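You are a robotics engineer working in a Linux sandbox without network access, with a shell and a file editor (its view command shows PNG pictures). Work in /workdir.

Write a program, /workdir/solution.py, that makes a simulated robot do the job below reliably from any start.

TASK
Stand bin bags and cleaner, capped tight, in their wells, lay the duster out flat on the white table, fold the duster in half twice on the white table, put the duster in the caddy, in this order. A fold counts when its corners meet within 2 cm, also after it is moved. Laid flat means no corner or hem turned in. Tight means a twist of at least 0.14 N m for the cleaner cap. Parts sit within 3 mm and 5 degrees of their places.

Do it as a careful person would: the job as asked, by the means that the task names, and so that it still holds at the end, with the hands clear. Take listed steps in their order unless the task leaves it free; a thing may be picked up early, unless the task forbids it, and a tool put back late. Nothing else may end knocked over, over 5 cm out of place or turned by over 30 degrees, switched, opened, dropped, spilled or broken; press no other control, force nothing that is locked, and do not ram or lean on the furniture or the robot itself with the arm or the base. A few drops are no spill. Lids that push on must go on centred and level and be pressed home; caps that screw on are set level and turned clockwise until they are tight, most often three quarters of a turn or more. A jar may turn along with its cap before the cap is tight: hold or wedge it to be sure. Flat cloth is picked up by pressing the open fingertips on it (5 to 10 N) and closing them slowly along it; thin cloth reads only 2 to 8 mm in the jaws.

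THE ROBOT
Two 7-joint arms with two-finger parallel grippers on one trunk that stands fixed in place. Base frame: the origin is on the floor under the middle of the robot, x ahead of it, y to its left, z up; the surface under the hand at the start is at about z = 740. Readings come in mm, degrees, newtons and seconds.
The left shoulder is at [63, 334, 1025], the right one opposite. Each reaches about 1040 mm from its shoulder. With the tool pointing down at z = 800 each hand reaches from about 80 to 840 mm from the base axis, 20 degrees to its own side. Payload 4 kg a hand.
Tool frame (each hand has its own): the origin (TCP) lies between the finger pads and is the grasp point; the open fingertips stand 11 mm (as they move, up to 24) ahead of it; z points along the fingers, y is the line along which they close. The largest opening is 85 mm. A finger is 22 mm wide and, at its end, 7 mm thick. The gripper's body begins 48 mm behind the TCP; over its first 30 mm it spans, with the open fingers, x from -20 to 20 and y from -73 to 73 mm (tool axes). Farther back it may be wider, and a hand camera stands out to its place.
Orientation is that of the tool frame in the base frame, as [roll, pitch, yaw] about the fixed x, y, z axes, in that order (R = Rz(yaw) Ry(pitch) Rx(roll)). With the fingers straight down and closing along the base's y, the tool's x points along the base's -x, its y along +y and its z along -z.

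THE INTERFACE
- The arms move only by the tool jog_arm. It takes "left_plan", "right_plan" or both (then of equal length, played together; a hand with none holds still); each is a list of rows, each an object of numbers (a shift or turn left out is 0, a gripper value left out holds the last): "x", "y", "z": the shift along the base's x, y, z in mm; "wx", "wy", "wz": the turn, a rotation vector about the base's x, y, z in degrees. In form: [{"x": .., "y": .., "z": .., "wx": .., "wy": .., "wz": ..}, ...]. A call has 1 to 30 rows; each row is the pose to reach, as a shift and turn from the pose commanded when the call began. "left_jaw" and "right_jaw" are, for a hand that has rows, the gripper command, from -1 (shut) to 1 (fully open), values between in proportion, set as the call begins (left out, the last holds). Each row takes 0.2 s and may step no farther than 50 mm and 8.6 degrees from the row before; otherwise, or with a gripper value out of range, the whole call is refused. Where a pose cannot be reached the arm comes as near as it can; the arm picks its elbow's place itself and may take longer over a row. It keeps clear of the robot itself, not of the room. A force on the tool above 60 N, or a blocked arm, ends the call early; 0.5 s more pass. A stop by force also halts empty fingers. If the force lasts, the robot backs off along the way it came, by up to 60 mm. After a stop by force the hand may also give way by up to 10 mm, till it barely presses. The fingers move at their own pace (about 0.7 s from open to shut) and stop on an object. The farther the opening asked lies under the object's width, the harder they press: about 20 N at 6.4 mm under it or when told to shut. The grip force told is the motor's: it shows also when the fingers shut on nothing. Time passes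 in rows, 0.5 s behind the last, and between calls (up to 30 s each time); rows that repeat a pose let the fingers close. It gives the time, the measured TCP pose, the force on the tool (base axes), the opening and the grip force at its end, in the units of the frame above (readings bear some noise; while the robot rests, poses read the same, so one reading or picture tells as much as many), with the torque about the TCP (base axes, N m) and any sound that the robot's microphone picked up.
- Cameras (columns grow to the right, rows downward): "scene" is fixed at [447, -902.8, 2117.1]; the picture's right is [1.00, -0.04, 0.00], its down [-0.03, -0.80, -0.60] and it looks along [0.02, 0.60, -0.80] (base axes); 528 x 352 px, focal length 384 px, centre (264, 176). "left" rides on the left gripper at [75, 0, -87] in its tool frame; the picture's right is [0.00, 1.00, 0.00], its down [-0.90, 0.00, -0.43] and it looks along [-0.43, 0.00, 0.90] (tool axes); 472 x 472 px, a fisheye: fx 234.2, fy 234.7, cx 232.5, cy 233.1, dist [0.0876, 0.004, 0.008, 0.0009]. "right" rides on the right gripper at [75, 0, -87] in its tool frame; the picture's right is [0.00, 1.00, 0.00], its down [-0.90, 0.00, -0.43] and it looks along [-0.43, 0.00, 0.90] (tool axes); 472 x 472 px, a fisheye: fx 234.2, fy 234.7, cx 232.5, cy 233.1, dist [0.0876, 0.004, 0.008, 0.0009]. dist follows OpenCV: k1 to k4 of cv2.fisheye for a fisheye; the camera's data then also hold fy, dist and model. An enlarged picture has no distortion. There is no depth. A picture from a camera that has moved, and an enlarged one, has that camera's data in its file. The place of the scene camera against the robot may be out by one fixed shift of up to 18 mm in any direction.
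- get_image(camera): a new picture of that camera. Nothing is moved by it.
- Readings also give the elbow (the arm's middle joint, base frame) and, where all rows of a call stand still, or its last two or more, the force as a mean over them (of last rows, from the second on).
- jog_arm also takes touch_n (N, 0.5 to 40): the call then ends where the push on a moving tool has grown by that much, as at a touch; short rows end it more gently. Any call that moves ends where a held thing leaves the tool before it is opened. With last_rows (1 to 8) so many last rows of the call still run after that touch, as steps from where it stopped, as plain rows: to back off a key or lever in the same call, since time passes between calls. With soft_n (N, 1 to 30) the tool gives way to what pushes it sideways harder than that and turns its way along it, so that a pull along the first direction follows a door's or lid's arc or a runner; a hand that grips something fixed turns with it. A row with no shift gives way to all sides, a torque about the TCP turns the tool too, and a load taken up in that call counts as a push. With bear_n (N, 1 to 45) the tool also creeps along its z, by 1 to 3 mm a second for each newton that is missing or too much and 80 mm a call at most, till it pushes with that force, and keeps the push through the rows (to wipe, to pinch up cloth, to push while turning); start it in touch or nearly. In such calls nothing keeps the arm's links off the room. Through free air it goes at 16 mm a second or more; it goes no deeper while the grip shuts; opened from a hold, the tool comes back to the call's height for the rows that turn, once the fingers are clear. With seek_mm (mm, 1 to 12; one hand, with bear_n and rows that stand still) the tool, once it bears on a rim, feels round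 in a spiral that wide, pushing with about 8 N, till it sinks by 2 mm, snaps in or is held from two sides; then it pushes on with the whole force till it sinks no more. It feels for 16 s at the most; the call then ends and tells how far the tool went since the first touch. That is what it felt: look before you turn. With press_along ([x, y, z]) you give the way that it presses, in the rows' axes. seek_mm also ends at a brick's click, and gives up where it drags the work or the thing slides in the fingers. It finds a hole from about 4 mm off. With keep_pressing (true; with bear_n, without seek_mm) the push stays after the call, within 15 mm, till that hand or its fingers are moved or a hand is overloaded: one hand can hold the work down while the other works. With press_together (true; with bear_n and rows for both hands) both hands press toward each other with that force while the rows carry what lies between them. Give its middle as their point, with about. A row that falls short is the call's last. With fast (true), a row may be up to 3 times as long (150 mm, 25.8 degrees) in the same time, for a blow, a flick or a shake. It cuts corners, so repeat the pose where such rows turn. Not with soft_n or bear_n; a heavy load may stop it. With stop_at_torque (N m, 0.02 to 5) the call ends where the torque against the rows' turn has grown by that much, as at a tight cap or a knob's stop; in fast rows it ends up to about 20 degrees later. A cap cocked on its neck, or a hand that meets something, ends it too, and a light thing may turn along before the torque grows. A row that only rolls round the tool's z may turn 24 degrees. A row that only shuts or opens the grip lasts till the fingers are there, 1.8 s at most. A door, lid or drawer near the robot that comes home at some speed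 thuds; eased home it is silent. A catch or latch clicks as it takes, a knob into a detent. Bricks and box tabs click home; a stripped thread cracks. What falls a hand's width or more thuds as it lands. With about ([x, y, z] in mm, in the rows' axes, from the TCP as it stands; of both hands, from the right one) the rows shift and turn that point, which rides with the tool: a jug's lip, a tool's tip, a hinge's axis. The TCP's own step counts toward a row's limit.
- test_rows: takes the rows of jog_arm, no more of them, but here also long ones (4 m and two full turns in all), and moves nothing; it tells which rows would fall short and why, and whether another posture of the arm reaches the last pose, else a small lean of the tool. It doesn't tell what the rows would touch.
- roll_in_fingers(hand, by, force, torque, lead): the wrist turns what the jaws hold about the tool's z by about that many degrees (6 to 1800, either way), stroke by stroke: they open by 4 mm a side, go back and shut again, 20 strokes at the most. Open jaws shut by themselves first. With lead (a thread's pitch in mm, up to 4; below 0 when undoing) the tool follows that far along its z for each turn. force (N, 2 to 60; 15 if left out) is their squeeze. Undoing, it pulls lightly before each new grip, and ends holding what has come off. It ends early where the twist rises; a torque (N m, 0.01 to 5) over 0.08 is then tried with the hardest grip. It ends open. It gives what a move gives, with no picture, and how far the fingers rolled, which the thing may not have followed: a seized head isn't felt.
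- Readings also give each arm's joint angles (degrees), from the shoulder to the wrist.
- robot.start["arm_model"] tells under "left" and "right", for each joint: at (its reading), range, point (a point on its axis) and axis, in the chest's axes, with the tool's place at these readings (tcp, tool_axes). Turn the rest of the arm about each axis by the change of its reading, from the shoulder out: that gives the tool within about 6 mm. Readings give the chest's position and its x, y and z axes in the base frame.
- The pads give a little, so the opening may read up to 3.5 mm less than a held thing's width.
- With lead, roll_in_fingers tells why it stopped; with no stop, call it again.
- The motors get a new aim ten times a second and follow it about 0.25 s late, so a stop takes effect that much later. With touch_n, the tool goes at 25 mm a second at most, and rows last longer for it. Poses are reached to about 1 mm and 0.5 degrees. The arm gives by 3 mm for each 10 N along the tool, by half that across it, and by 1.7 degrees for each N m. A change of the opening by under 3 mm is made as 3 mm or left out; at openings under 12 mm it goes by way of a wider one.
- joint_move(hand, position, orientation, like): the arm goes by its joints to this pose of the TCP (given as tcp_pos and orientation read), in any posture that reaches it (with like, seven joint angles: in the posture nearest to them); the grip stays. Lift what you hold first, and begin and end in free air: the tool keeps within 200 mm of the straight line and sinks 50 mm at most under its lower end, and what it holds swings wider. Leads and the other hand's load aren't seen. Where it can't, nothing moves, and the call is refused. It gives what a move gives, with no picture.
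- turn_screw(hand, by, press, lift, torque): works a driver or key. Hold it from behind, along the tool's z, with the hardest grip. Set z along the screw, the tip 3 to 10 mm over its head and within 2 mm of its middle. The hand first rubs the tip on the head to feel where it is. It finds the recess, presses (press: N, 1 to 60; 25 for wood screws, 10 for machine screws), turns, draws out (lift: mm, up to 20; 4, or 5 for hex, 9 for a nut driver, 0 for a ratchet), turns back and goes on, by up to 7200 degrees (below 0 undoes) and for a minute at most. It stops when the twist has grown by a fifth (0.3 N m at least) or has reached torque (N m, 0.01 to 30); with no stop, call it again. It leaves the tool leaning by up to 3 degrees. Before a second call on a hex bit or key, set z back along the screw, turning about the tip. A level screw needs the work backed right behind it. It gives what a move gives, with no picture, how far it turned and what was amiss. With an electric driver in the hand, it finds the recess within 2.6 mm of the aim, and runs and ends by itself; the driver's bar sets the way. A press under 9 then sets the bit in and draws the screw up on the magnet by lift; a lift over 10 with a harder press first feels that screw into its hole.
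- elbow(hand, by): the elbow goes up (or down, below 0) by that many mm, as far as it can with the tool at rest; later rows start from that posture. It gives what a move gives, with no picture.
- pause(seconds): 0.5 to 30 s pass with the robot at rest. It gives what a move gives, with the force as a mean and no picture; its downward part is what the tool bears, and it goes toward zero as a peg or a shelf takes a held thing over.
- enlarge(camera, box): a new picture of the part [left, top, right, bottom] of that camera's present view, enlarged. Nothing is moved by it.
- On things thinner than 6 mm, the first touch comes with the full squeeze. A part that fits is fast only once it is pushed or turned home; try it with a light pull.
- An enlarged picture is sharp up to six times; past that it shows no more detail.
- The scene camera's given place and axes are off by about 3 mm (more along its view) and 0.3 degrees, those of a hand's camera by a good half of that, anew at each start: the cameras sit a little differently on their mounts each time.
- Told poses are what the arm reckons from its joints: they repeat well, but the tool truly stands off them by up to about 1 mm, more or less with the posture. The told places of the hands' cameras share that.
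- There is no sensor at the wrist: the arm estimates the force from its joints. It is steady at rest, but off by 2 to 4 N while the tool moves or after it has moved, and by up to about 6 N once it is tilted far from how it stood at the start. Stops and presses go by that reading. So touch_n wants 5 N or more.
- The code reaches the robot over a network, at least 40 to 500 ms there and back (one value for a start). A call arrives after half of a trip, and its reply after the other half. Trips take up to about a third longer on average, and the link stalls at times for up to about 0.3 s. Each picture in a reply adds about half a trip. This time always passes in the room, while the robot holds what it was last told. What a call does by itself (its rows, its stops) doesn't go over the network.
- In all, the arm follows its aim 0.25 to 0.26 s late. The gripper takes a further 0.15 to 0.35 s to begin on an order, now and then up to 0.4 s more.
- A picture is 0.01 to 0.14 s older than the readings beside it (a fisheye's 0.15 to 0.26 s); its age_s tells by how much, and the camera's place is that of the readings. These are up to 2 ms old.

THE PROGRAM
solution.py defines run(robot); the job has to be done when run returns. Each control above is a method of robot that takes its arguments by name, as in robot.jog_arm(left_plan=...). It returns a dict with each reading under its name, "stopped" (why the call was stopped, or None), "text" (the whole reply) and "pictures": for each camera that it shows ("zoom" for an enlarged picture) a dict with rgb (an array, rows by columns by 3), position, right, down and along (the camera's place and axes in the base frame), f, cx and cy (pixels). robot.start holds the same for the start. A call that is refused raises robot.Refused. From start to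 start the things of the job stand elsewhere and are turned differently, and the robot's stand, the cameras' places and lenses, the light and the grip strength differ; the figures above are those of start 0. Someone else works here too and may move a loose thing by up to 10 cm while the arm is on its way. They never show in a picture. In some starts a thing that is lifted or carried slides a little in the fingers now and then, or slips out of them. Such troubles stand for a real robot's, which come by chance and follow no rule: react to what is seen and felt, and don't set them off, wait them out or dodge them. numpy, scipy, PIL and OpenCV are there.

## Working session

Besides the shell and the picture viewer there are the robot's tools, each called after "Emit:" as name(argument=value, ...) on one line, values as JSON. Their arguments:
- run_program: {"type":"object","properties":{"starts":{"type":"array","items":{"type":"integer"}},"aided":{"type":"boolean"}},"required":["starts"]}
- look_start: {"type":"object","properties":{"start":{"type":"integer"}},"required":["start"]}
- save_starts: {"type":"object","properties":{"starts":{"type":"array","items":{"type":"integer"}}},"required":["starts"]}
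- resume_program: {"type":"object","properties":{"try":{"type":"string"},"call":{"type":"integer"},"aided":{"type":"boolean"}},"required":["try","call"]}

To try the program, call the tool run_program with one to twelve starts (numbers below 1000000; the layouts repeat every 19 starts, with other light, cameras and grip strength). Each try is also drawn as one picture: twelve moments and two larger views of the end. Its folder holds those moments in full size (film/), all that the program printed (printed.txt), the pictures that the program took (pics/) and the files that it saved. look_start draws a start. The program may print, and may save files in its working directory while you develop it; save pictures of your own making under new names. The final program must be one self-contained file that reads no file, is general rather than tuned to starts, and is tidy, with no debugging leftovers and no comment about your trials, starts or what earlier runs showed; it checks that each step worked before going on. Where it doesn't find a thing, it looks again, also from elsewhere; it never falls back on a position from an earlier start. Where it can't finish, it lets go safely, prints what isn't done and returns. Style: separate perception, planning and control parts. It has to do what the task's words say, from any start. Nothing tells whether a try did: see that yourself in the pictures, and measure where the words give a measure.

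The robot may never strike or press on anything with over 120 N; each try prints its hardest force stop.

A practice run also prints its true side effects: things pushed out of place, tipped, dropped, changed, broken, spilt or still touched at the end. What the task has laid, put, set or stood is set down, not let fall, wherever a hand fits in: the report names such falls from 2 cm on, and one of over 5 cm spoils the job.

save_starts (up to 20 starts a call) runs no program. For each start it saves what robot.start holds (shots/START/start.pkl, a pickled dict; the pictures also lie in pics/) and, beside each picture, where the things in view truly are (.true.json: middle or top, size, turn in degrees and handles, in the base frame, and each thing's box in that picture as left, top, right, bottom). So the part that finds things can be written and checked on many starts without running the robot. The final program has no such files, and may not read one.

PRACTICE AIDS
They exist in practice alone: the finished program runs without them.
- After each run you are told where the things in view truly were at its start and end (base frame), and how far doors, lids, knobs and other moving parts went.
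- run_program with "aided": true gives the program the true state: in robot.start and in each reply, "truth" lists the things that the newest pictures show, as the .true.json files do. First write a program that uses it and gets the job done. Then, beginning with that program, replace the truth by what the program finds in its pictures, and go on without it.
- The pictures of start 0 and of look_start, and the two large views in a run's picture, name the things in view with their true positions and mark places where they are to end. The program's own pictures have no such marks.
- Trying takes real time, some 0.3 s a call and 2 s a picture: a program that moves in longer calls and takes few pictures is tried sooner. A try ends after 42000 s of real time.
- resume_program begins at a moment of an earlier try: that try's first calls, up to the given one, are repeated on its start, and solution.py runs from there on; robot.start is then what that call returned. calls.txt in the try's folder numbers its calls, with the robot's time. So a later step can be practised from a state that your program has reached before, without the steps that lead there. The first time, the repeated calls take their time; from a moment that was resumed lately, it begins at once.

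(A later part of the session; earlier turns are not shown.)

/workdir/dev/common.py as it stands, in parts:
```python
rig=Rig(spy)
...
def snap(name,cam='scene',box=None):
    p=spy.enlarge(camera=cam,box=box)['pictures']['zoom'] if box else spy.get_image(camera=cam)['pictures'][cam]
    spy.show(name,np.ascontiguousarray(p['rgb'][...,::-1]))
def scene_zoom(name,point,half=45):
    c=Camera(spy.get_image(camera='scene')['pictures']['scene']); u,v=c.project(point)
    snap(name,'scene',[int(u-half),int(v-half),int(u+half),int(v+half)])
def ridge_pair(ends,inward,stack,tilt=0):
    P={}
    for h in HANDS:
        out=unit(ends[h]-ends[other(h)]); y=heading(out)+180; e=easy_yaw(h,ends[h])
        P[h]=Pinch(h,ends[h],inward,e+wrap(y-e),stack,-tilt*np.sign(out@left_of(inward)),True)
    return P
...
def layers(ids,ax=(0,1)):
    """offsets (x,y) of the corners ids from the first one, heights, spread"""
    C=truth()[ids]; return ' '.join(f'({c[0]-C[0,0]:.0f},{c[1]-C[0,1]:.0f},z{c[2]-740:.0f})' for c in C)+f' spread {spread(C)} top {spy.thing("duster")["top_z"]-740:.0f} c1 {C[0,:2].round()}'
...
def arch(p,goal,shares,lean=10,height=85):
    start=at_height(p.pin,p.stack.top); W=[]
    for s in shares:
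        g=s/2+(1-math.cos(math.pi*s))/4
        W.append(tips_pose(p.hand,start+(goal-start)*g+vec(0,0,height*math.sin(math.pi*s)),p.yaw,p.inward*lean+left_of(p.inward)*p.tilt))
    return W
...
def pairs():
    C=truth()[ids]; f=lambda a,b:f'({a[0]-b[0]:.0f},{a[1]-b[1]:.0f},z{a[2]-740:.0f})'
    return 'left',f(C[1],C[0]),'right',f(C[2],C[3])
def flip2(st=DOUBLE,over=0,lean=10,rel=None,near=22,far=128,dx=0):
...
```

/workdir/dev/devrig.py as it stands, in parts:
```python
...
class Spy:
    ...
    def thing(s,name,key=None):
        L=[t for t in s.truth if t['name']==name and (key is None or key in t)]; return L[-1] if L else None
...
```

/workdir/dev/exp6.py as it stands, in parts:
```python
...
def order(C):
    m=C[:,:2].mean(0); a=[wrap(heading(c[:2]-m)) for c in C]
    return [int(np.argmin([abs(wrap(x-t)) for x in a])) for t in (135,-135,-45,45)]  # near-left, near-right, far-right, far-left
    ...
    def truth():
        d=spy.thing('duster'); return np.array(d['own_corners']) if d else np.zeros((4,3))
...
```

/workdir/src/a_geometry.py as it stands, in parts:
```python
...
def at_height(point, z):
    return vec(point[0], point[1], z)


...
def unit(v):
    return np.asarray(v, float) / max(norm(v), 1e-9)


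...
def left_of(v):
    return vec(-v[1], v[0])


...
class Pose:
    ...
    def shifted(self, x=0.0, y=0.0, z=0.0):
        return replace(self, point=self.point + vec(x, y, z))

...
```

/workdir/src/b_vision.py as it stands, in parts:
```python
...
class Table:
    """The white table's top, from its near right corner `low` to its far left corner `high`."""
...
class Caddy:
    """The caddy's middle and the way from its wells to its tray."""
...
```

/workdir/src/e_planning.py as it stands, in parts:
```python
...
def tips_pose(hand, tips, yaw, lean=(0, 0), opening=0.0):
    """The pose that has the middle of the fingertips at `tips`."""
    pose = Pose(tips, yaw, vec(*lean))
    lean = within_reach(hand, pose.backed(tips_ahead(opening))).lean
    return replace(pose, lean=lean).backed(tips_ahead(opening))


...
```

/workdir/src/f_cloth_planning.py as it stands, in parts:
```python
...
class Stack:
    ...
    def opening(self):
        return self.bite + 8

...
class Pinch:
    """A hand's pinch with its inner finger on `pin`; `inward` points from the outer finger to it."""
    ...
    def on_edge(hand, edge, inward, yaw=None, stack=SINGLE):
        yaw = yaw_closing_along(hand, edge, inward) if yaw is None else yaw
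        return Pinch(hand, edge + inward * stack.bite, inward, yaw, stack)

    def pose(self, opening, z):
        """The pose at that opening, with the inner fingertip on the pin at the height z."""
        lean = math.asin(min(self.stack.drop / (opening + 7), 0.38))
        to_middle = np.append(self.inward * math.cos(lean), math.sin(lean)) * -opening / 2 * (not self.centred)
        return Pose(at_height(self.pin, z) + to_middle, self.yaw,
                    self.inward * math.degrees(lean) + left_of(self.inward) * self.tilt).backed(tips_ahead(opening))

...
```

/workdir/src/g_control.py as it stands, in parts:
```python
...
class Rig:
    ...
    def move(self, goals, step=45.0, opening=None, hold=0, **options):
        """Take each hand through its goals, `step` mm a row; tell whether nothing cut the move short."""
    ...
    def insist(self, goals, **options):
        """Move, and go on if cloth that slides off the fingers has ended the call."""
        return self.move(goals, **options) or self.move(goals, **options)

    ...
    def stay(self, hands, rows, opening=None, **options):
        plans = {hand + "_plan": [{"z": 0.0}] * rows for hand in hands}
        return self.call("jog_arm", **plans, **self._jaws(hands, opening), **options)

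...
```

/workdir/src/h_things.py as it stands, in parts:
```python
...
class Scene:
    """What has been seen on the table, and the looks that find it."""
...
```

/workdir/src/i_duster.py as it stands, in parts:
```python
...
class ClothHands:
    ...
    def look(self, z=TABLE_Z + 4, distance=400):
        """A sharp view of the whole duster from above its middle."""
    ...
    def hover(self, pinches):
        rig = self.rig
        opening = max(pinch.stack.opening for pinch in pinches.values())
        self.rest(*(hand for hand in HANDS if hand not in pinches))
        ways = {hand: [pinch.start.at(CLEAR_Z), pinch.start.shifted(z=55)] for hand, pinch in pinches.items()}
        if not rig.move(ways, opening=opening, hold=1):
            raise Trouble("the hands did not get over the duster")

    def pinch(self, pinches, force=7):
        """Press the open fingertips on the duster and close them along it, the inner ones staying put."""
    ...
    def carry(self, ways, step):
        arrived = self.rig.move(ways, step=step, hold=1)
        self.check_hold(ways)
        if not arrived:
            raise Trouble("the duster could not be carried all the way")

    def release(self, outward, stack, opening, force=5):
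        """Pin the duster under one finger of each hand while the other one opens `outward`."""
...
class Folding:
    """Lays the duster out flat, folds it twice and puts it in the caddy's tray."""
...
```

```bash
cd /workdir && cat src/b_vision.py src/e_planning.py
```

```text
# ======================================================================
# Perception
# ======================================================================

class TopView:
    """Pictures from one viewpoint, redrawn as seen from straight above on the level z.

    Rows run along x and columns along y; later pictures cover earlier ones.
    """

    def __init__(self, cameras, centre, half, z, step):
        self.camera, self.z, self.step = cameras[0], z, step
        half = np.broadcast_to(np.asarray(half, float), 2)
        self.origin = np.asarray(centre, float)[:2] - half
        rows, columns = np.mgrid[:int(2 * half[0] / step), :int(2 * half[1] / step)]
        self.places = np.dstack([self.origin[0] + rows * step, self.origin[1] + columns * step,
                                 np.full(rows.shape, z)])
        self.rgb = np.ones(rows.shape + (3,), np.float32)
        self.seen = np.zeros(rows.shape, bool)
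        for camera in cameras:
            pixels = camera.project(self.places).astype(np.float32)
            last = vec(*camera.rgb.shape[1::-1]) - 1
            margin = np.minimum(pixels, last - pixels).min(-1)
            share = np.where(self.seen, np.clip((margin - 2) / 12, 0, 1), margin > 0)[..., None]
            drawn = cv2.remap(camera.rgb.astype(np.float32), pixels[..., 0], pixels[..., 1], cv2.INTER_CUBIC,
                              borderMode=cv2.BORDER_REPLICATE)
            self.rgb += (share * (drawn.clip(1, 255) - self.rgb)).astype(np.float32)
            self.seen |= margin > 0

    def place(self, cell):
        return self.origin + np.asarray(cell, float) * self.step

    def cell(self, place):
        return (np.asarray(place, float)[..., :2] - self.origin) / self.step

    def sample(self, image, places):
        cells = np.moveaxis(self.cell(places), -1, 0)
        return ndimage.map_coordinates(np.asarray(image, np.float32), cells, order=1, mode="nearest")

    def disc(self, diameter):
        size = int(diameter / self.step) | 1
        return cv2.getStructuringElement(cv2.MORPH_ELLIPSE, (size, size))

    def morph(self, image, operation, diameter):
        if image.dtype == bool:
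            return cv2.morphologyEx(image.astype(np.uint8), operation, self.disc(diameter)) > 0
        return cv2.morphologyEx(image, operation, self.disc(diameter))

    def blur(self, image, sigma):
        return cv2.GaussianBlur(np.asarray(image, np.float32), (0, 0), sigma / self.step)

    def outline_of(self, mask):
        contours, _ = cv2.findContours(mask.astype(np.uint8), cv2.RETR_EXTERNAL, cv2.CHAIN_APPROX_NONE)
        return self.place(max(contours, key=len)[:, 0, ::-1]) if contours else np.zeros((0, 2))


def largest_patch(mask):
    labels, count = ndimage.label(mask)
    if not count:
        return mask
    return ndimage.binary_fill_holes(labels == 1 + np.argmax(np.bincount(labels.ravel())[1:]))


def colour_gains(rgb):
    """The factors that take out the colour cast which the brightest grey parts of a picture show."""
    pixels = rgb.reshape(-1, 3)[::7].astype(float)
    grey = pixels[pixels.min(1) > 0.7 * pixels.max(1)]
    white = grey[grey.sum(1) >= np.percentile(grey.sum(1), 70)].mean(0)
    return (white.mean() / white).astype(np.float32)


def ramp(values, low, high):
    return np.clip((values - low) / (high - low), 0, 1)


def colour_shares(rgb):
    """How much each pixel is of the caddy's blue, of the cleaner's teal, and black."""
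    red, green, blue = np.moveaxis(rgb.astype(np.float32), -1, 0)
    blueness = ramp(np.minimum(blue - red, 2.5 * (blue - green)) / (blue + 10), 0.12, 0.24)
    teal = ramp((green - red) / (green + 10), 0.05, 0.2) * ramp((green - blue) / (green + 10), 0.0, 0.05)
    teal *= ramp((blue - red) / (green + 10), -0.02, 0.04)
    black = ramp(green / np.percentile(green, 85), 0.6, 0.4) * (1 - blueness) * (1 - teal)
    return {"blue": blueness, "teal": teal, "black": black}


# ----------------------------------------------------------------------
# Table and caddy
# ----------------------------------------------------------------------

@dataclass
class Table:
    """The white table's top, from its near right corner `low` to its far left corner `high`."""
    low: np.ndarray
    high: np.ndarray

    def holds(self, places, margin=0.0):
        places = np.asarray(places)[..., :2]
        return ((places > self.low + margin) & (places < self.high - margin)).all(-1)


def find_table(camera):
    """The table, from a picture of its near and left edges; None if they do not show."""
    view = TopView([camera], (370, 400), (230, 400), TABLE_Z, 2.0)
    light = np.log(view.blur(view.rgb.mean(-1), 1.5) + 10)
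    grey = view.blur(view.rgb[..., 2], 2) > 0.7 * view.blur(view.rgb[..., 1], 2) - 3
    usable = view.morph(view.seen & grey, cv2.MORPH_ERODE, 16)
    usable[:6] = usable[-6:] = usable[:, :6] = usable[:, -6:] = False

    def edges(light, usable, sign):
        light = ndimage.uniform_filter1d(light, 7, axis=1)
        rise = np.roll(light, -1, axis=0) - np.roll(light, 1, axis=0)
        step = rise - (np.roll(rise, 4, axis=0) + np.roll(rise, -4, axis=0)) / 2
        sharp = np.tanh(np.minimum(np.abs(rise), np.abs(step)) / 0.04) * usable * np.where(rise * sign > 0, 1, 0.55)
        share = sharp.sum(1) / np.maximum(usable.sum(1), 0.6 * usable.shape[1])
        rising = np.where(share > 0.62, (np.abs(rise) * usable).sum(1), 0)
        return np.flatnonzero((rising > 0) & (rising == ndimage.maximum_filter1d(rising, 21)))

    middle = slice(0, int(view.cell(vec(0, 480))[1]))
    near = edges(light[:, middle], usable[:, middle], 1)
    if not len(near):
        return None
    top = slice(near[-1] + 5, near[-1] + 130)
    left = edges(light[top].T, usable[top].T, -1)
    left = left[left > middle.stop]
    if not len(left):
        return None
    corner = view.place((near[-1], left[0]))
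    return Table(corner - vec(0, TABLE_SIZE[1]), corner + vec(TABLE_SIZE[0], 0))


CADDY_SIZE = vec(220, 300)
CADDY_RIM_Z = TABLE_Z + 30
WELL_RIM_Z = TABLE_Z + 45
CADDY_FLOOR_Z = TABLE_Z + 4
TRAY_HALF = 107.0


@dataclass
class Caddy:
    """The caddy's middle and the way from its wells to its tray."""
    middle: np.ndarray
    to_tray: np.ndarray

    def place(self, across, along):
        return self.middle + vec(self.to_tray[1], -self.to_tray[0]) * across + self.to_tray * along

    def gap(self, places):
        """How far the places lie outside the caddy's walls."""
        offset = np.asarray(places)[..., :2] - self.middle
        local = np.abs(np.stack([cross2(offset.T, self.to_tray).T, offset @ self.to_tray], -1))
        return np.linalg.norm(np.maximum(local - CADDY_SIZE / 2, 0), axis=-1)

    @property
    def tray(self):
        return self.place(0, 40)


def blue_patch(cameras, table):
    """The outline of the largest blue patch over the table, at the height of the caddy's rim."""
    view = TopView(cameras, (table.low + table.high) / 2, TABLE_SIZE / 2, CADDY_RIM_Z, 1.5)
    mask = view.morph((colour_shares(view.rgb)["blue"] > 0.5) & view.seen, cv2.MORPH_OPEN, 4)
    outline = view.outline_of(largest_patch(view.morph(mask, cv2.MORPH_CLOSE, 12)))
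    return outline if len(outline) > 200 else None


def fit_caddy(outline):
    """The caddy, if the outline is that of its whole rim; the wells are taken to be to the right."""
    middle, sides, angle = cv2.minAreaRect(outline.astype(np.float32))
    if np.abs(np.sort(sides) - CADDY_SIZE).max() > 9:
        return None
    lengthwise = direction(angle + (90 if sides[1] > sides[0] else 0))
    return Caddy(vec(*middle), lengthwise * np.sign(lengthwise[1]))


# ----------------------------------------------------------------------
# Round things
# ----------------------------------------------------------------------

@dataclass(frozen=True)
class Round:
    """A round thing.

    `rims` are the radii of the circles on its top, whose edge has the colour `top`, if any.
    Its side has the colour `side` at the `marked` heights and not at the `plain` ones.
    """
    name: str
    radius: float
    height: float
    rims: tuple
    top: str
    side: str = ""
    marked: tuple = ()
    plain: tuple = ()


ROLL = Round("bin bag roll", 18.0, 120.0, (18.0,), "black", "black", (8, 30, 53, 97, 113), (66, 84))
BOTTLE = Round("cleaner bottle", 25.0, 140.0, (3.5, 11.5, 12.5), "", "teal", (51, 96.5), (20, 36, 112))
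CAP = Round("cleaner cap", 17.0, 21.0, (17.0,), "teal", "teal", (4, 17))
CAPPED = replace(BOTTLE, name="capped cleaner", height=147.0, rims=CAP.rims, top=CAP.top)
SMALL_WELL = Round("small well", 23.0, 45.0, (20.8, 22.6), "blue")
LARGE_WELL = Round("large well", 30.0, 45.0, (25.8, 28.0, 29.9), "blue")
WELL_PLACES = {SMALL_WELL: (-56, -112), LARGE_WELL: (52, -112)}


class SideView:
    """One picture's colours, for asking where on the table a round thing shows."""

    def __init__(self, camera, table):
        self.camera, self.table = camera, table
        self.shares = colour_shares(camera.rgb)

    def _sample(self, colour, points, against_table):
        pixels = self.camera.project(points)
        share = ndimage.map_coordinates(self.shares[colour], np.moveaxis(pixels[..., ::-1], -1, 0), order=1)
        if colour == "black" and against_table:
            share *= self.table.holds(self.camera.slide(points, TABLE_Z), 3)
        return share

    def match(self, thing, feet, axis):
        """From 0 to 1, how like the thing the picture is where it would run from `feet` along `axis`."""
        front = self.camera.position - feet
        front -= np.outer(front @ axis, axis)
        front /= np.linalg.norm(front, axis=1, keepdims=True) + 1e-9
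        side = np.cross(axis, front)

        def share(height, offsets, against_table=True):
            return np.mean([self._sample(thing.side, feet + axis * height + front * ahead + side * aside,
                                         against_table) for ahead, aside in offsets], axis=0)

        def facing(height):
            return share(height, [direction(angle) * thing.radius for angle in (-50, -17, 17, 50)],
                         against_table=height * axis[2] < 20)

        beside = [(0, -thing.radius - 7), (0, thing.radius + 7)]
        marks = [facing(height) - 0.7 * share(height, beside) for height in thing.marked]
        plain = np.mean([facing(height) for height in thing.plain or (-6, thing.height + 6)], axis=0)
        if thing is CAP and axis[2]:
            marks.append(share(thing.height, [(ahead, aside) for ahead in (-10, 0, 10) for aside in (-10, 0, 10)]))
            plain = share(thing.height, [(-thing.radius - 7, 0)]) + share(0, [(thing.radius + 7, 0)])
        return (np.min(marks, axis=0) + np.mean(marks, axis=0)) / 2 - 0.6 * plain


def level_axes(angles):
    return [np.append(direction(angle), 0) for angle in angles]


def likely_places(views, thing, low, high, axes=((0, 0, 1),), step=3.0):
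    """(match, middle, axis) of the places between two corners that look most like the thing."""
    grid = np.mgrid[low[0]:high[0]:step, low[1]:high[1]:step].reshape(2, -1).T
    found = []
    for axis in np.asarray(axes, float):
        height = thing.height / 2 if axis[2] else thing.radius
        middles = np.column_stack([grid, np.full(len(grid), TABLE_Z + height)])
        matches = np.array([view.match(thing, middles - axis * thing.height / 2, axis) for view in views])
        match = (np.sort(matches, axis=0)[-2:].mean(0)).clip(0)
        for _ in range(3):
            best = match.argmax()
            found.append((float(match[best]), middles[best], axis))
            match[np.linalg.norm(grid - grid[best], axis=1) < 30] = 0
    return sorted(found, key=lambda place: -place[0])


def find_rims(camera, thing, near, reach):
    """The middle of the thing's top within `reach` of `near`, and from 0 to 1 how clearly it shows."""
    outer = max(thing.rims) + 2
    view = TopView([camera], near, reach + outer, near[2], 0.25)
    slope_x, slope_y = np.gradient(np.log(view.blur(view.rgb[..., 0], 0.3) + 10))
    slope = (slope_x + 1j * slope_y) * view.seen
    edges = slope ** 2 / (np.abs(slope) ** 2 + 0.007 ** 2)
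    half = int(outer / view.step)
    x, y = np.mgrid[-half:half + 1, -half:half + 1] * view.step
    rings = sum(np.exp(-0.5 * ((np.hypot(x, y) - radius) / 0.25) ** 2) for radius in thing.rims)
    score = signal.fftconvolve(edges, rings / rings.sum() * np.exp(-2j * np.arctan2(y, x)), "same").real
    score[np.linalg.norm(view.places[..., :2] - near[:2], axis=-1) > reach] = 0
    peak = np.unravel_index(score.argmax(), score.shape)
    if score[peak] <= 0:
        return near, 0.0
    labels, _ = ndimage.label(score > 0.85 * score[peak])
    middle = view.place(ndimage.center_of_mass(score * (labels == labels[peak])))
    rim = middle + np.array([direction(angle) for angle in range(0, 360, 10)]) * (outer - 3)
    shares = {colour: view.sample(share, rim).mean() for colour, share in colour_shares(view.rgb).items()}
    fits = shares[thing.top] > 0.4 if thing.top else shares["blue"] + shares["teal"] < 0.4
    return at_height(middle, near[2]), float(score[peak] * fits)


def shows_hollow(camera, top):
    """Whether the cap, seen from straight above, shows its dark inside."""
    view = TopView([camera], top, CAP.radius, top[2], 0.5)
    spokes = np.array([direction(angle) for angle in range(0, 360, 10)])
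    inside, rim = (view.sample(view.rgb[..., 1], top[:2] + spokes * radius) for radius in (9, 15))
    return np.median(inside / rim) < 0.7


# ======================================================================
# Planning
# ======================================================================

SHOULDERS = {"left": vec(60, 330, 1025), "right": vec(60, -330, 1025)}
UPPER_ARM, FOREARM, WRIST_TO_TCP = 421.0, 314.0, 310.0
CAMERA_ON_TOOL = vec(75, 0, -87)


def other(hand):
    return HANDS[hand == "left"]


def outward(hand, point):
    return unit(np.asarray(point)[:2] - SHOULDERS[hand][:2])


def easy_yaw(hand, point):
    """The yaw at which the last wrist joint is in the middle of its range."""
    return 180 + heading(outward(hand, point))


def yaw_closing_along(hand, point, line, then_turn=0.0):
    """The yaw that shuts the fingers along `line` and leaves the wrist room for a later turn."""
    middle = easy_yaw(hand, point) - then_turn / 2
    return middle + wrap(heading(line) - 90 - middle, 180)


def comfortable(hand, pose):
    """Whether the arm, elbow up, reaches the pose with its elbow and wrist clear of their ends."""
    along = pose.axes[:, 2]
    reach = pose.point - WRIST_TO_TCP * along - SHOULDERS[hand]
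    span = norm(reach)
    if not 262 < span < 724:
        return False
    pitch = (math.atan2(reach[2], norm(reach[:2]))
             - math.acos((FOREARM ** 2 + span ** 2 - UPPER_ARM ** 2) / (2 * FOREARM * span)))
    forearm = np.append(unit(reach[:2]) * math.cos(pitch), math.sin(pitch))
    return forearm @ along > math.cos(math.radians(108))


def within_reach(hand, pose):
    """The pose, leaning as little as it must for the arm to reach it."""
    out = outward(hand, pose.point)
    near = norm(pose.point[:2] - SHOULDERS[hand][:2]) < 300 and pose.point[2] < 900
    for extra in range(80):
        leaning = replace(pose, lean=pose.lean + out * (-extra if near else extra))
        if comfortable(hand, leaning):
            return leaning
    return pose


def strain(hand, pose):
    """How much more than the pose asks the hand has to lean to get there."""
    reached = within_reach(hand, pose)
    return norm(reached.lean - pose.lean) if comfortable(hand, reached) else 90.0


def tips_ahead(opening):
    return float(np.interp(opening, (20, 32, 45, 60, 70, 85), (24, 23.3, 22, 19, 16.5, 11)))


def tips_pose(hand, tips, yaw, lean=(0, 0), opening=0.0):
    """The pose that has the middle of the fingertips at `tips`."""
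    pose = Pose(tips, yaw, vec(*lean))
    lean = within_reach(hand, pose.backed(tips_ahead(opening))).lean
    return replace(pose, lean=lean).backed(tips_ahead(opening))


def viewing_pose(hand, target, distance, yaw=180.0):
    """A pose whose camera sees `target` from `distance` above, well clear of the fingers."""
    pose = Pose(np.asarray(target, float), yaw)
    for _ in range(4):
        point = target - pose.axes @ (CAMERA_ON_TOOL + vec(0, 0, distance))
        pose = within_reach(hand, Pose(point, yaw, pose.lean * 0.5))
    return pose


def plan_rows(starts, goals, steps):
    """Poses, one list a hand and all equally long, that run through the goals in even steps."""
    rows = {hand: [pose] for hand, pose in starts.items()}
    for index, step in enumerate(steps):
        legs = {hand: (rows[hand][-1], within_reach(hand, way[min(index, len(way) - 1)]))
                for hand, way in goals.items()}
        count = max(math.ceil(max(norm(b.point - a.point) / step, norm(turn_between(a.axes, b.axes)) / 8,
                                  abs(b.yaw - a.yaw) / 8, 0.1)) for a, b in legs.values())
        while True:
            fresh = {hand: [within_reach(hand, a.toward(b, (i + 1) / count)) for i in range(count)]
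                     for hand, (a, b) in legs.items()}
            if count > 200 or all(norm(turn_between(a.axes, b.axes)) < 8.4 for hand, poses in fresh.items()
                                  for a, b in zip(poses, poses[1:])):
                break
            count += 1 + count // 4
        for hand, poses in fresh.items():
            rows[hand] += poses
    return rows


@dataclass(frozen=True)
class Hold:
    """How a thing is held from above: how far its foot hangs below the TCP, and how wide it is there."""
    thing: Round
    hang: float
    width: float


HOLDS = {hold.thing: hold for hold in (Hold(ROLL, 98, 36), Hold(BOTTLE, 102, 50), Hold(CAP, 26, 34),
                                       Hold(CAPPED, 150, 34))}


def side_hold(top):
    """The left hand's pose round a standing bottle, its camera uppermost and clear of the cap."""
    return Pose(at_height(top + vec(0, 3, 0), TABLE_Z + 40), 90.0, vec(0, -75))


def hand_outline(opening):
    """Points on the outside of the hand, in its tool frame."""
    half = opening / 2
    parts = [((-11, 11), (-half - 14, half + 14), (-24, 0)),
             ((-20, 20), (-half - 32, half + 32), (20, 50)),
             ((-20, 20), (-70, -35, 35, 70), (60, 90)),
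             ((-55, 0, 50, 100), (-17, 17), (85, 120)),
             ((-40, 0, 40, 80), (-48, 0, 48), (145,))]
    return np.array([(x, y, -behind) for xs, ys, behinds in parts for x in xs for y in ys for behind in behinds])


def clearance(pose, opening, standing, caddy):
    """How near the hand comes to the caddy and to the things, given as {thing: middle of its top}."""
    points = pose.point + hand_outline(opening) @ pose.axes.T
    gaps = [np.hypot(caddy.gap(points), np.maximum(points[:, 2] - WELL_RIM_Z, 0))]
    for thing, top in standing.items():
        aside = np.linalg.norm(points[:, :2] - top[:2], axis=1) - thing.radius
        gaps.append(np.hypot(np.maximum(aside, 0), np.maximum(points[:, 2] - top[2] - 4, 0)))
    return float(np.min(gaps))


def clearest_grasp(hand, point, opening, standing, caddy):
    """The upright pose at the point that keeps the hand clear with the least turn of the wrist."""
    poses = [Pose(point, 180.0 + turn) for turn in range(-135, 136, 15)]
    return max(poses, key=lambda pose: min(clearance(pose, opening, standing, caddy), 25)
               - abs(pose.yaw - easy_yaw(hand, point)) / 40)


def passing_height(start, end, load, standing, caddy):
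    """The height at which the hand and its load clear everything on the straight way between two poses."""
    foot = [np.append(direction(angle) * load.thing.radius * share, load.hang)
            for angle in range(0, 360, 30) for share in (0.5, 1)]
    outline = np.vstack([hand_outline(load.width), foot])
    poses = [start.toward(end, share).at(0) for share in np.linspace(0, 1, 40)]
    parts = np.vstack([pose.point + outline @ pose.axes.T for pose in poses])
    under = np.where(caddy.gap(parts) < 15, WELL_RIM_Z, TABLE_Z)
    for thing, top in standing.items():
        near = np.linalg.norm(parts[:, :2] - top[:2], axis=1) < thing.radius + 25
        under[near] = np.maximum(under[near], top[2])
    return float((under - parts[:, 2]).max()) + 20


def free_spot(wanted, table, caddy, standing, room):
    """The place on the table nearest to `wanted` with so much room round it."""
    spots = wanted + np.mgrid[-200:201:10, -200:201:10].reshape(2, -1).T
    free = table.holds(spots, 60) & (caddy.gap(spots) > 70)
    for top in standing.values():
        free &= np.linalg.norm(spots - top[:2], axis=1) > room
    return spots[np.argmin(np.linalg.norm(spots - wanted, axis=1) + 1e4 * ~free)]
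```

```bash
cd /workdir && cat src/h_things.py; cat dev/devrig.py dev/exp5.py; cat tmp/trials.py; cat solution.py; nproc; free -g
```

```text
# ----------------------------------------------------------------------
# Looking round
# ----------------------------------------------------------------------

CLEAR_Z = 960.0
REST = {"left": Pose(vec(400, 540, 1050), 200.0), "right": Pose(vec(430, -400, 1050), 180.0)}


class Scene:
    """What has been seen on the table, and the looks that find it."""

    def __init__(self, rig):
        self.rig = rig
        self.table = None
        self.caddy = None
        self.standing = {}
        self.lying = {}
        self.load = None

    def without(self, *things):
        return {thing: top for thing, top in self.standing.items() if thing not in things}

    def go(self, pose, opening=None):
        """Take the right hand to the pose over whatever stands in the way, and check its load."""
        if not self.load:
            self.rig.travel("right", pose, CLEAR_Z, opening=opening, hold=1)
            return
        height = passing_height(self.rig.pose("right"), pose, self.load, self.standing, self.caddy)
        self.rig.travel("right", pose, height, step=30, hold=1)
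        self.check_load()

    def check_load(self):
        if self.rig.opening("right") < self.load.width - 6:
            thing, self.load = self.load.thing, None
            self.rig.stay(["right"], 2, opening=self.rig.opening("right") + 10)
            raise Trouble(f"the {thing.name} is not between the fingers")

    def look_from(self, target, distance, yaw=180.0):
        if self.load:
            distance = max(distance, WELL_RIM_Z + 20 + self.load.hang - CAMERA_ON_TOOL[2] - target[2])
        self.go(viewing_pose("right", target, distance, yaw), opening=FULLY_OPEN)

    def locate_table(self):
        for place in ((430, 300), (370, 420), (470, 500), (330, 340)):
            self.rig.move({"left": Pose(vec(*place, 1050), 180.0)}, hold=1)
            self.table = find_table(self.rig.picture("left"))
            if self.table:
                self.rig.move({"left": REST["left"]})
                return
        raise Trouble("the white table's edges were not found")

    def locate_caddy(self):
        """Find the caddy from above its middle, where its rim is its outline."""
        spots = [self.table.low + spot for spot in vec((290, 300), (290, 550), (400, 200), (150, 350))]
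        middle = self.caddy.middle if self.caddy else spots.pop(0)
        for _ in range(8):
            target = at_height(middle, CADDY_RIM_Z)
            self.look_from(target, 305)
            outline = blue_patch([self.rig.picture("right"), self.rig.close_up("right", target, (135, 175))],
                                 self.table)
            if outline is None:
                if not spots:
                    break
                middle = spots.pop(0)
                continue
            caddy, middle = fit_caddy(outline), (outline.min(0) + outline.max(0)) / 2
            if caddy and norm(caddy.middle - target[:2]) < 70:
                self.caddy = caddy
                return
        raise Trouble("the caddy was not found")

    def top_of(self, thing, near, yaw=180.0, reach=25.0):
        """The middle of the thing's top, seen from straight above; None if it is not near there."""
        for look in range(4):
            self.look_from(near, 175, yaw)
            camera = self.rig.close_up("right", near, reach + thing.radius)
            top, clearness = find_rims(camera, thing, near, reach)
            if clearness > 0.5 and norm(top - near) < 5:
                return top
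            if clearness > 0.35 and norm(top - near) >= 5:
                near, reach = top, 12.0
            elif look == 0 or clearness > 0.35:
                yaw += 40 if yaw < 200 else -40
            else:
                break
        return None

    def locate_well(self, well):
        """The well's rim, seen with the hand over the tray."""
        for _ in range(3):
            near = at_height(self.caddy.place(*WELL_PLACES[well]), WELL_RIM_Z)
            top = self.top_of(well, near, heading(self.caddy.to_tray), reach=10.0)
            if top is not None:
                return top
            self.locate_caddy()
        raise Trouble(f"the {well.name} was not found")

    def calibrate_camera(self):
        """Measure how far the right camera's view is off, by seeing one well from two sides."""
        first = self.locate_well(SMALL_WELL)
        first_axes = self.rig.axes("right")
        second = self.top_of(SMALL_WELL, first, self.rig.pose("right").yaw + 170, reach=8.0)
        if second is not None:
            error = np.linalg.solve((first_axes - self.rig.axes("right"))[:2, :2], (first - second)[:2])
            if norm(error) < 6:
                self.rig.camera_error["right"] += np.append(error, 0)

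    def side_views(self, depth, places):
        """Slanting views to both sides from each place along the table, `depth` in from its near edge."""
        views = []
        for along in places:
            self.look_from(at_height(self.table.low + vec(depth, along), TABLE_Z), 320)
            views += [SideView(self.rig.enlarged("right", box), self.table)
                      for box in ([25, 30, 255, 260], [215, 30, 445, 260])]
        return views

    def survey(self, things):
        """Find the things, standing or lying, looking from more places while one is missing."""
        self.standing = self.without(*things)
        self.lying = {}
        area = self.table.low, self.table.low + vec(520, 820)
        views = []
        for depth, places in ((170, (80, 250, 420, 590)), (330, (650, 450, 250, 80)), (90, (160, 340, 520, 720))):
            views += self.side_views(depth, places)
            things = [thing for thing in things if not self._stands(thing, likely_places(views, thing, *area))
                      and not self._lies(thing, likely_places(views[-8:], thing, *area,
                                                              level_axes(range(0, 360, 15)), step=6.0))]
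            if not things:
                return
        raise Lost(f"the {things[0].name} was not found on the table")

    def _stands(self, thing, places):
        for match, middle, _ in places[:3]:
            top = self.top_of(thing, at_height(middle, TABLE_Z + thing.height)) if match > 0.3 else None
            if top is not None:
                self.standing[thing] = top
                return True
        return False

    def _lies(self, thing, places):
        return any(match > 0.25 and self.sees_lying(thing, middle) for match, middle, _ in places[:3])

    def sees_lying(self, thing, near):
        """Whether the thing, seen from straight above, lies on its side near there."""
        for _ in range(3):
            self.look_from(near, 260)
            views = [SideView(self.rig.close_up("right", near, 120), self.table)]
            _, middle, axis = likely_places(views, thing, near - 50, near + 50, level_axes(range(0, 360, 10)))[0]
            places = likely_places(views, thing, middle - 8, middle + 8,
                                   level_axes(heading(axis) + np.arange(-24, 25, 2)), step=1.0)
            places = [place for place in places if place[0] > max(places[0][0] - 0.04, 0.5)]
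            if not places:
                return False
            middle, axis = (np.mean([place[part] for place in places], axis=0) for part in (1, 2))
            if norm(middle - near) < 20:
                self.lying[thing] = middle, unit(axis)
                return True
            near = middle
        return False

    def locate(self, thing):
        """The thing's top as it stands now, searched for anew if it has moved; None if it lies on its side."""
        top = self.top_of(thing, self.standing[thing]) if thing in self.standing else None
        if top is not None:
            self.standing[thing] = top
        elif not (thing in self.lying and self.sees_lying(thing, self.lying[thing][0])):
            self.survey([thing])
        return self.standing.get(thing)


# ----------------------------------------------------------------------
# Bin bags and cleaner
# ----------------------------------------------------------------------

class Stowing:
    """Stands the bin bags and the cleaner, capped tight, in their wells."""

    LEAST_TWIST = 0.22

    def __init__(self, rig, scene):
        self.rig, self.scene = rig, scene

    def persist(self, step, *arguments, tries=5):
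        """Do the step, and begin it anew with empty hands as long as it meets trouble."""
        for left in reversed(range(tries)):
            try:
                return step(*arguments)
            except Trouble as trouble:
                print(f"Trouble: {trouble}.")
                self.free_hands()
                if not left or isinstance(trouble, Lost):
                    raise

    def free_hands(self):
        if self.scene.load:
            try:
                self.set_on_table(self.rig.point("right")[:2])
            except Trouble as trouble:
                print(f"Trouble: {trouble}.")
        self.let_go_of_bottle()
        self.scene.go(self.rig.pose("right").at(CLEAR_Z))

    # Picking and placing

    def pick(self, thing):
        rig, scene, hold = self.rig, self.scene, HOLDS[thing]
        top = self.upright_top(thing)
        opening = hold.width + 26
        pose = clearest_grasp("right", top + vec(0, 0, hold.hang - thing.height), opening, scene.without(thing),
                              scene.caddy)
        scene.go(pose.at(top[2] + 35), opening)
        rig.aim("right", pose.at(top[2] + 35))
        if not rig.move({"right": pose}, touch_n=10):
            raise Trouble(f"the fingers met something on their way round the {thing.name}")
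        if not self.closes_on(hold.width):
            raise Trouble(f"the fingers did not close on the {thing.name}")
        scene.load = hold
        del scene.standing[thing]

    def closes_on(self, width):
        """Shut the right hand; if it holds nothing that wide, open it again and say so."""
        self.rig.stay(["right"], 3, opening=0)
        if abs(self.rig.opening("right") - width + 1) < 4:
            return True
        self.rig.stay(["right"], 2, opening=width + 24)
        return False

    def lower(self, place, rim_z, floor_z):
        """Lower the load past `rim_z` till it stands on `floor_z`; tell whether it got over halfway."""
        rig, hang = self.rig, self.scene.load.hang
        above = Pose(at_height(place, rim_z + hang + 14), rig.pose("right").yaw)
        self.scene.go(above)
        rig.aim("right", above)
        for seek in (rim_z > floor_z, False):
            rig.move({"right": rig.pose("right").at(floor_z + hang + 1)}, touch_n=7, step=3)
            self.scene.check_load()
            rig.stay(["right"], 3, bear_n=6)
            if rig.point("right")[2] - hang < max((rim_z + floor_z) / 2, TABLE_Z + 12):
                return True
            if seek:
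                rig.stay(["right"], 2, bear_n=10, seek_mm=6)
        return False

    def let_go(self, floor_z):
        rig, scene = self.rig, self.scene
        hold, scene.load = scene.load, None
        scene.standing[hold.thing] = at_height(rig.point("right"), floor_z + hold.thing.height)
        rig.stay(["right"], 2, opening=hold.width + 22)
        rig.move({"right": rig.pose("right").at(CLEAR_Z)}, step=30)

    def set_on_table(self, wanted, room=100):
        scene = self.scene
        for _ in range(3):
            spot = free_spot(wanted, scene.table, scene.caddy, scene.standing, room)
            if self.lower(spot, TABLE_Z, TABLE_Z):
                break
            wanted = spot + vec(60, 40)
        self.let_go(TABLE_Z)

    def stand_in_well(self, thing, well):
        scene = self.scene
        self.pick(thing)
        rim = scene.locate_well(well)
        if not self.lower(rim, WELL_RIM_Z, CADDY_FLOOR_Z):
            raise Trouble(f"the {thing.name} did not go down into the {well.name}")
        self.let_go(CADDY_FLOOR_Z)
        top = scene.top_of(thing, scene.standing[thing], reach=12.0)
        scene.locate_caddy()
        if top is None or norm(top[:2] - scene.caddy.place(*WELL_PLACES[well])) > 10:
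            raise Trouble(f"the {thing.name} is not seen upright in the {well.name}")

    # Things that have slipped and fallen over

    def upright_top(self, thing):
        """The thing's top, once it stands the right way up."""
        scene = self.scene
        for _ in range(5):
            top = scene.locate(thing)
            if top is None:
                self.stand_up(thing)
            elif thing is CAP and shows_hollow(self.rig.close_up("right", top, 25), top):
                self.turn_cap_over(top)
            else:
                return top
        raise Trouble(f"the {thing.name} could not be stood up")

    def work_site(self, *things):
        """A free spot beside the caddy that both hands reach."""
        scene = self.scene
        wanted = vec(max(scene.table.low[0] + 90, 400), scene.caddy.middle[1] + 240)
        return free_spot(wanted, scene.table, scene.caddy, scene.without(*things), 140)

    def stand_up(self, thing):
        rig, scene = self.rig, self.scene
        site = self.work_site(thing) + vec(20, 60)
        self.shift_fallen(thing, *scene.lying.pop(thing), site)
        if not scene.sees_lying(thing, at_height(site, TABLE_Z + thing.radius)):
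            raise Trouble(f"the {thing.name} is not where it was laid")
        middle, axis = scene.lying.pop(thing)
        if thing in (BOTTLE, CAPPED):
            label = middle + axis * (np.mean(thing.marked) - thing.height / 2)
            self.straddle(at_height(label - axis * 52, TABLE_Z + 27), axis, 2 * thing.radius)
            if self.closes_on(2 * thing.radius):
                rig.stay(["right"], 2, opening=2 * thing.radius + 24)
            else:
                middle, axis = 2 * label - middle, -axis
        grip_height = min(92.0, 0.76 * thing.height)
        self.tip(thing, middle + axis * (grip_height - thing.height / 2), axis, grip_height)
        scene.standing[thing] = at_height(middle + axis * (grip_height - thing.height / 2), TABLE_Z + thing.height)

    def turn_cap_over(self, top):
        site = self.work_site(CAP) + vec(20, 60)
        del self.scene.standing[CAP]
        self.shift_fallen(CAP, top, vec(0, 1, 0), site)
        self.tip(CAP, at_height(site, top[2] - 5), vec(0, -1, 0), CAP.radius)
        self.tip(CAP, at_height(site, TABLE_Z + CAP.radius), vec(0, -1, 0), CAP.height - 5)
        self.scene.standing[CAP] = at_height(site, top[2])

    def straddle(self, point, axis, width, then_turn=0.0):
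        """Bring the open fingers down on both sides of something that runs along `axis`."""
        pose = Pose(point, yaw_closing_along("right", point, vec(-axis[1], axis[0]), then_turn))
        self.scene.go(pose.shifted(z=60), width + 24)
        self.rig.move({"right": pose}, touch_n=12)

    def shift_fallen(self, thing, middle, axis, site):
        """Lay the thing along y on the site, where the hand can lean over it from either end."""
        rig, scene = self.rig, self.scene
        turn, width = wrap(90 - heading(axis), 180), 2 * thing.radius
        for aside in (0, 16, -16):
            self.straddle(at_height(middle + vec(-axis[1], axis[0], 0) * aside, TABLE_Z + 27), axis, width, turn)
            if self.closes_on(width):
                break
        else:
            raise Trouble(f"the fingers did not close on the fallen {thing.name}")
        scene.load = Hold(replace(thing, radius=thing.height / 2 + 10), 31, width)
        scene.go(Pose(at_height(site, TABLE_Z + 50), rig.pose("right").yaw + turn))
        scene.load = None
        self.put_down(TABLE_Z + 24, width)

    def tip(self, thing, point, axis, rest_height):
        """Turn the thing a quarter, so that the end toward `axis` comes up and `point` rests that high."""
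        rig, width = self.rig, 2 * thing.radius
        yaw = yaw_closing_along("right", point, vec(-axis[1], axis[0]))
        before = Pose(point, yaw, -45 * axis[:2]).backed(12)
        after = Pose(at_height(point, TABLE_Z + rest_height + 25), yaw, 45 * axis[:2]).backed(12)
        self.scene.go(before.backed(55), width + 24)
        rig.move({"right": before}, touch_n=12)
        if not self.closes_on(width):
            raise Trouble(f"the fingers did not close on the fallen {thing.name}")
        rig.move({"right": [before.at(after.point[2]), after]}, step=25, hold=1)
        self.put_down(after.point[2] - 28, width)

    def put_down(self, lowest, width):
        rig = self.rig
        rig.move({"right": rig.pose("right").at(lowest)}, touch_n=6, step=3)
        rig.stay(["right"], 2, opening=width + 24)
        clear = rig.pose("right").backed(55)
        rig.move({"right": [clear, clear.at(CLEAR_Z)]}, step=[15, 45])

    # The cap

    def cap_cleaner(self):
        """Stand the bottle where both hands reach it, hold it, set the cap on and turn it tight."""
        scene = self.scene
        if CAPPED not in scene.standing:
            site = self.work_site(BOTTLE)
            if BOTTLE not in scene.standing or norm(scene.standing[BOTTLE][:2] - site) > 30:
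                self.pick(BOTTLE)
                self.set_on_table(site, 140)
            self.pick(CAP)
            self.hold_bottle(BOTTLE)
            self.set_cap_on()
        else:
            self.hold_bottle(CAPPED)
        self.tighten_cap()
        self.let_go_of_bottle()

    def hold_bottle(self, bottle):
        rig, scene = self.rig, self.scene

        def seen():
            top = scene.top_of(bottle, scene.standing[bottle])
            if top is None:
                del scene.standing[bottle]
                raise Trouble("the bottle is not where it was set down")
            scene.standing[bottle] = top
            return side_hold(top)

        hold = seen()
        rig.move({"left": [Pose(at_height(hold.point + vec(0, 260, 0), CLEAR_Z), hold.yaw, hold.lean * 0.7),
                           hold.backed(75).shifted(z=60), hold.backed(75)]}, opening=FULLY_OPEN)
        hold = seen()
        rig.aim("left", hold.backed(70))
        if not rig.move({"left": hold}, touch_n=10):
            raise Trouble("the left hand met something on its way round the bottle")
        rig.stay(["left"], 3, opening=0)
        if abs(rig.opening("left") - 2 * bottle.radius + 2) > 4:
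            raise Trouble("the left hand did not close on the bottle")
        seen()

    def let_go_of_bottle(self):
        rig = self.rig
        pose = rig.pose("left")
        if norm(pose.lean) > 45:
            rig.stay(["left"], 2, opening=FULLY_OPEN)
            rig.move({"left": [pose.backed(75), pose.backed(75).shifted(y=60, z=120), REST["left"]]},
                     step=[20, 45, 45])

    def set_cap_on(self):
        rig, scene = self.rig, self.scene
        neck = scene.standing[BOTTLE]
        if not self.lower(neck, neck[2], neck[2] - 9):
            raise Trouble("the cap did not go down over the neck")
        rig.stay(["right"], 2, opening=50)
        scene.load = None
        del scene.standing[BOTTLE]
        scene.standing[CAPPED] = at_height(neck, TABLE_Z + CAPPED.height)

    def tighten_cap(self):
        """Turn the cap stroke by stroke till, twice running, it bears a twist well over the one asked for."""
        rig = self.rig
        top = self.scene.standing[CAPPED]
        grip = Pose(top + vec(0, 0, 8), easy_yaw("right", top) + 80)
        firm = 0
        for _ in range(12):
            if norm((rig.point("right") - top)[:2]) > 5:
                self.scene.go(grip.shifted(z=35), 56)
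            rig.move({"right": grip}, opening=50)
            rig.aim("right", grip)
            rig.stay(["right"], 2, opening=0)
            if abs(rig.opening("right") - 2 * CAP.radius) > 3:
                raise Trouble("the fingers did not close on the cap")
            rig.stay(["right"], 3, bear_n=8)
            start = rig.point("right")[2]
            rig.roll("right", -30 if firm else -160, bear_n=8, stop_at_torque=0.45)
            sunk = start - rig.point("right")[2]
            rig.roll("right", -8)
            borne = rig.twist("right") - rig.twist("left")
            rig.stay(["right"], 2, opening=50)
            twist = (borne - rig.twist("right") + rig.twist("left")) / 2
            print(f"Cap stroke: sank {sunk:.1f} mm, twist {twist:.2f} N m.")
            firm = firm + 1 if twist > self.LEAST_TWIST else 0
            grip = grip.shifted(z=-min(max(sunk, 0), 1.5))
            if firm == 2:
                rig.move({"right": rig.pose("right").at(CLEAR_Z)}, step=30)
                return
        raise Trouble("the cap did not get tight")
"""development only: logging wrapper"""
import os,re,time,pickle,sys,traceback,json
sys.path.insert(0,'/workdir/dev')
from viz import *
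class Spy:
    def __init__(s,robot):
        s._r=robot; s.start=robot.start; s.Refused=robot.Refused; s.n=0; s.t0=time.time(); s.truth=robot.start.get('truth',[]); s.f=open('log.txt','w'); s.t=robot.start.get('t',0)
        s.no=int(re.search(r'start(\d+)',os.getcwd()).group(1)); s.pics=[]
    def say(s,*a):
        print(f'[{s.n} t={s.t:.0f} r={time.time()-s.t0:.0f}]',*a,file=s.f,flush=True)
    def thing(s,name,key=None):
        L=[t for t in s.truth if t['name']==name and (key is None or key in t)]; return L[-1] if L else None
    def duster(s):
        d=s.thing('duster'); return (str([[int(a) for a in c] for c in d['own_corners']]).replace(' ','')+f" open={d['lies_open']} top={d['top_z']:.0f}") if d else ''
    def __getattr__(s,name):
        def call(**k):
            s.n+=1
            try: r=getattr(s._r,name)(**k)
            except s.Refused as e:
                s.say('REFUSED',name,e); raise
            if r.get('truth'):
                new=r['truth']; names={t['name'] for t in new}; s.truth=[t for t in s.truth if t['name'] not in names]+new
            if 't' in r:
                s.t=r['t']; hs=[h for h in ('left','right') if h+'_plan' in k or k.get('hand')==h] or ['left','right']
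                o=f"{name} "+' '.join(f'{a}={round(v,2) if isinstance(v,float) else v}' for a,v in k.items() if not a.endswith('_plan') and a not in('position','orientation','like'))
                for h in hs: o+=f" |{h[0]} n={len(k.get(h+'_plan',[]))} p={r[h+'_tcp_pos']} f={r[h+'_wrist_force']} tz={r[h+'_ft_torque'][2]} o={r[h+'_opening']} g={r[h+'_grip_force']} j={[round(a) for a in r[h+'_joint angles']]}".replace(', ',',')
                extra=[l for l in r['text'].split('\n') if not l.startswith(('left_','right_','t:','chest','left joints','right joints'))]
                if extra: o+=' !! '+' | '.join(extra)
                print(f'    c{s.n} t={s.t:.1f}',o,'#',s.duster(),file=s.f,flush=True)
            for c,p in r.get('pictures',{}).items():
                s.pics.append((s.n,k.get('camera'),[float(a) for a in p['position']],float(p['f']),float(p['cx']),s.truth))
            return r
        return call
    def keep(s,name,obj):
        pickle.dump(dict(obj=obj,truth=s.truth,call=s.n),open(f'k{s.n:03d}_{name}.pkl','wb'))
    def show(s,name,im): cv2.imwrite(f'v{s.n:03d}_{name}.png',im)
from exp4 import *
from exp1 import camd
def spy_on(spy):
    def wrapf(name,show):
        f=getattr(S,name)
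        def g(*a,**k):
            r=f(*a,**k); spy.say(name,show(a,r)); return r
        setattr(S,name,g)
    def truth(th):
        t=spy.thing(th.name,'centre'); return np.array(t['centre'][:2]) if t else np.zeros(2)
    wrapf('likely_places',lambda a,r:(a[1].name,[(round(m,2),(p[:2]-truth(a[1])).round().tolist()) for m,p,_ in r[:3]]))
    wrapf('find_rims',lambda a,r:(a[1].name,(r[0][:2]-truth(a[1])).round(1).tolist(),round(r[1],2)))
    wrapf('find_table',lambda a,r:r); wrapf('fit_caddy',lambda a,r:r)
def run(robot):
    spy=Spy(robot); rig=Rig(spy); ims=[]; spy.duster=lambda:''; spy_on(spy)
    try:
        exec(open('/workdir/tmp/trials.py').read(),{**globals(),**locals()})
    except Exception: spy.say(traceback.format_exc())
    if ims: spy.show('own',grid(ims,5))
exec(open('/workdir/dev/common.py').read())
sc=Scene(rig); sc.table=Table(vec(250,-662),vec(830,538)); sc.caddy=Caddy(vec(521,-371),vec(0,1))
fo=Folding(rig,sc); hands=fo.hands; hands.centre=vec(510,90)
rig.stay(['right'],1); ids=[3,0,1,2]; spy.say(layers(ids))
V=variant([0,1,2])
if V==0:
    rehang('second',13); rehang('second',35)
elif V==1:
    rehang('first',13); rehang('first',13)
else:
    fence(32); fence(38)
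v=hands.look(z=TABLE_Z+14,distance=300)
import sys; sys.path.insert(0,'/workdir/dev')
from exp6 import run
2
               total        used        free      shared  buff/cache   available
Mem:               3           0           3           0           0           3
Swap:              0           0           0
```

```bash
cd /workdir && cat >> dev/common.py <<'EOF'
def flip2b(along=60,end=-60,over=0,st=DOUBLE,hand='left',dx=0,open_to=26,height=85):
    C=truth()[ids][:,:2]; left=unit(C[0]-C[3]); ahead=-left_of(left)
    edge=C[3]+ahead*along+left*min((C[2]-C[3])@left,0)
    p=Pinch.on_edge(hand,edge,left,stack=st)
    hands.hover({hand:p}); hands.pinch({hand:p}); spy.say('pinched',pairs(),rig.opening(hand))
    start=at_height(p.pin,st.top); goal=at_height(C[0]+ahead*(along+dx)+left*(over-st.bite),TABLE_Z+29); W=[]
    for s in np.arange(1,11)/10:
        g=s/2+(1-math.cos(math.pi*s))/4
        W.append(tips_pose(hand,start+(goal-start)*g+vec(0,0,height*math.sin(math.pi*s)),p.yaw,left*end*min(max((s-0.2)/0.6,0),1)))
    hands.carry({hand:W},step=[40]*8+[20]*2); spy.say('held',layers(ids),rig.pose(hand).lean); snap('held2',hand); scene_zoom('held2s',goal,40)
    rig.move({hand:rig.pose(hand).shifted(z=6)},opening=open_to,hold=2); spy.say('opened',layers(ids))
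    rig.insist({hand:rig.pose(hand).shifted(*left*65,6)},step=10); spy.say('backed',layers(ids))
    rig.insist({hand:rig.pose(hand).shifted(z=80)}); hands.centre=C[0]+(ahead-left)*73; spy.say('FOLD2',layers(ids))
def flip1c(c,skew=0,conv=16,stack=SINGLE,inset=22,lean=10,over=0,rel=None):
    left=unit(c[3]+c[2]-c[0]-c[1]); back=left_of(left)
    ends={'left':c[2]-left*inset+back*stack.bite,'right':c[1]+left*inset+back*stack.bite}
    P={h:replace(p,centred=False) for h,p in ridge_pair(ends,back,stack).items()}
    hands.hover(P); hands.pinch(P)
    G={'left':c[3]-left*(inset+conv/2),'right':c[0]+left*(inset+conv/2)}
    hands.carry({h:arch(p,at_height(G[h]+left*skew-back*(stack.bite-over),TABLE_Z+13),np.arange(1,11)/10,lean) for h,p in P.items()},step=[40]*8+[20]*2)
    spy.say('held',pairs()); hands.centre=c.mean(0)+back*73
    hands.release({h:back for h in HANDS},rel or replace(SINGLE,drop=-4),70); spy.say('FOLD1',pairs())
EOF
cat > tmp/trials.py <<'EOF'
exec(open('/workdir/dev/common.py').read())
sc=Scene(rig); sc.table=Table(vec(250,-662),vec(830,538)); sc.caddy=Caddy(vec(521,-371),vec(0,1))
fo=Folding(rig,sc); hands=fo.hands; hands.centre=vec(470,0)
rig.stay(['right'],1); C=truth()
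if spy.thing('duster')['lies_open']:
    o=order(C); ids=[o[0],o[3],o[2],o[1]]; c=C[[o[1],o[2],o[3],o[0]]][:,:2]
    flip1c(c,skew=0,conv=26); v=hands.look(z=TABLE_Z+10,distance=300)
    flip2(); v=hands.look(z=TABLE_Z+14,distance=300); spy.say('END',layers(ids))
else:
    ids=[3,0,1,2]; spy.say(pairs())
    flip2b(60,-60); v=hands.look(z=TABLE_Z+14,distance=300); spy.say('END',layers(ids))
EOF
cat dev/lastn.sh; ls runs | tail -3; python -c "
import pickle
d=pickle.load(open('runs/050_start1/'+sorted(f for f in __import__('os').listdir('runs/050_start1') if f.endswith('.pkl'))[-1],'rb'))
print([t for t in d['truth'] if t['name']=='duster'])"
```

```text
cd /workdir; ds=$(ls -d runs/* | tail -${1:-1})
for d in $ds; do echo "== $d"; grep -v '^    c' $d/log.txt | grep -v -E "\] (look|carry|release|leans)" | cut -c1-${2:-200}; grep '!!' $d/log.txt | sed 's/|.*!!/!!/' | cut -c1-200; done
python3 - $ds <<'PY'
import sys,glob,cv2,numpy as np
rows=[]
for d in sys.argv[1:]:
    ims=[cv2.imread(f) for f in sorted(glob.glob(d+'/v*.png'))]
    ims=[cv2.resize(i,None,fx=330/i.shape[0],fy=330/i.shape[0],interpolation=cv2.INTER_AREA) for i in ims]
    row=[]
    for i in ims:
        if sum(j.shape[1] for j in row)+i.shape[1]>1700: rows.append(np.hstack(row)); row=[]
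        row.append(i)
    if row: rows.append(np.hstack(row))
if rows:
    W=max(r.shape[1] for r in rows); cv2.imwrite('tmp/a.png',np.vstack([cv2.copyMakeBorder(r,0,0,0,W-r.shape[1],0) for r in rows]))
PY
052_start1
053_start1
054_start1
[{'name': 'duster', 'centre': [394.0, 55.0, 754.0], 'corners': [[318.0, 132.0, 752.0], [325.0, -22.0, 761.0], [466.0, -16.0, 750.0], [463.0, 126.0, 754.0]], 'top_z': 779.0, 'own_corners': [[318.0, 132.0, 752.0], [339.0, 131.0, 747.0], [332.0, 120.0, 743.0], [328.0, 117.0, 773.0]], 'lies_open': 0.27}]
```

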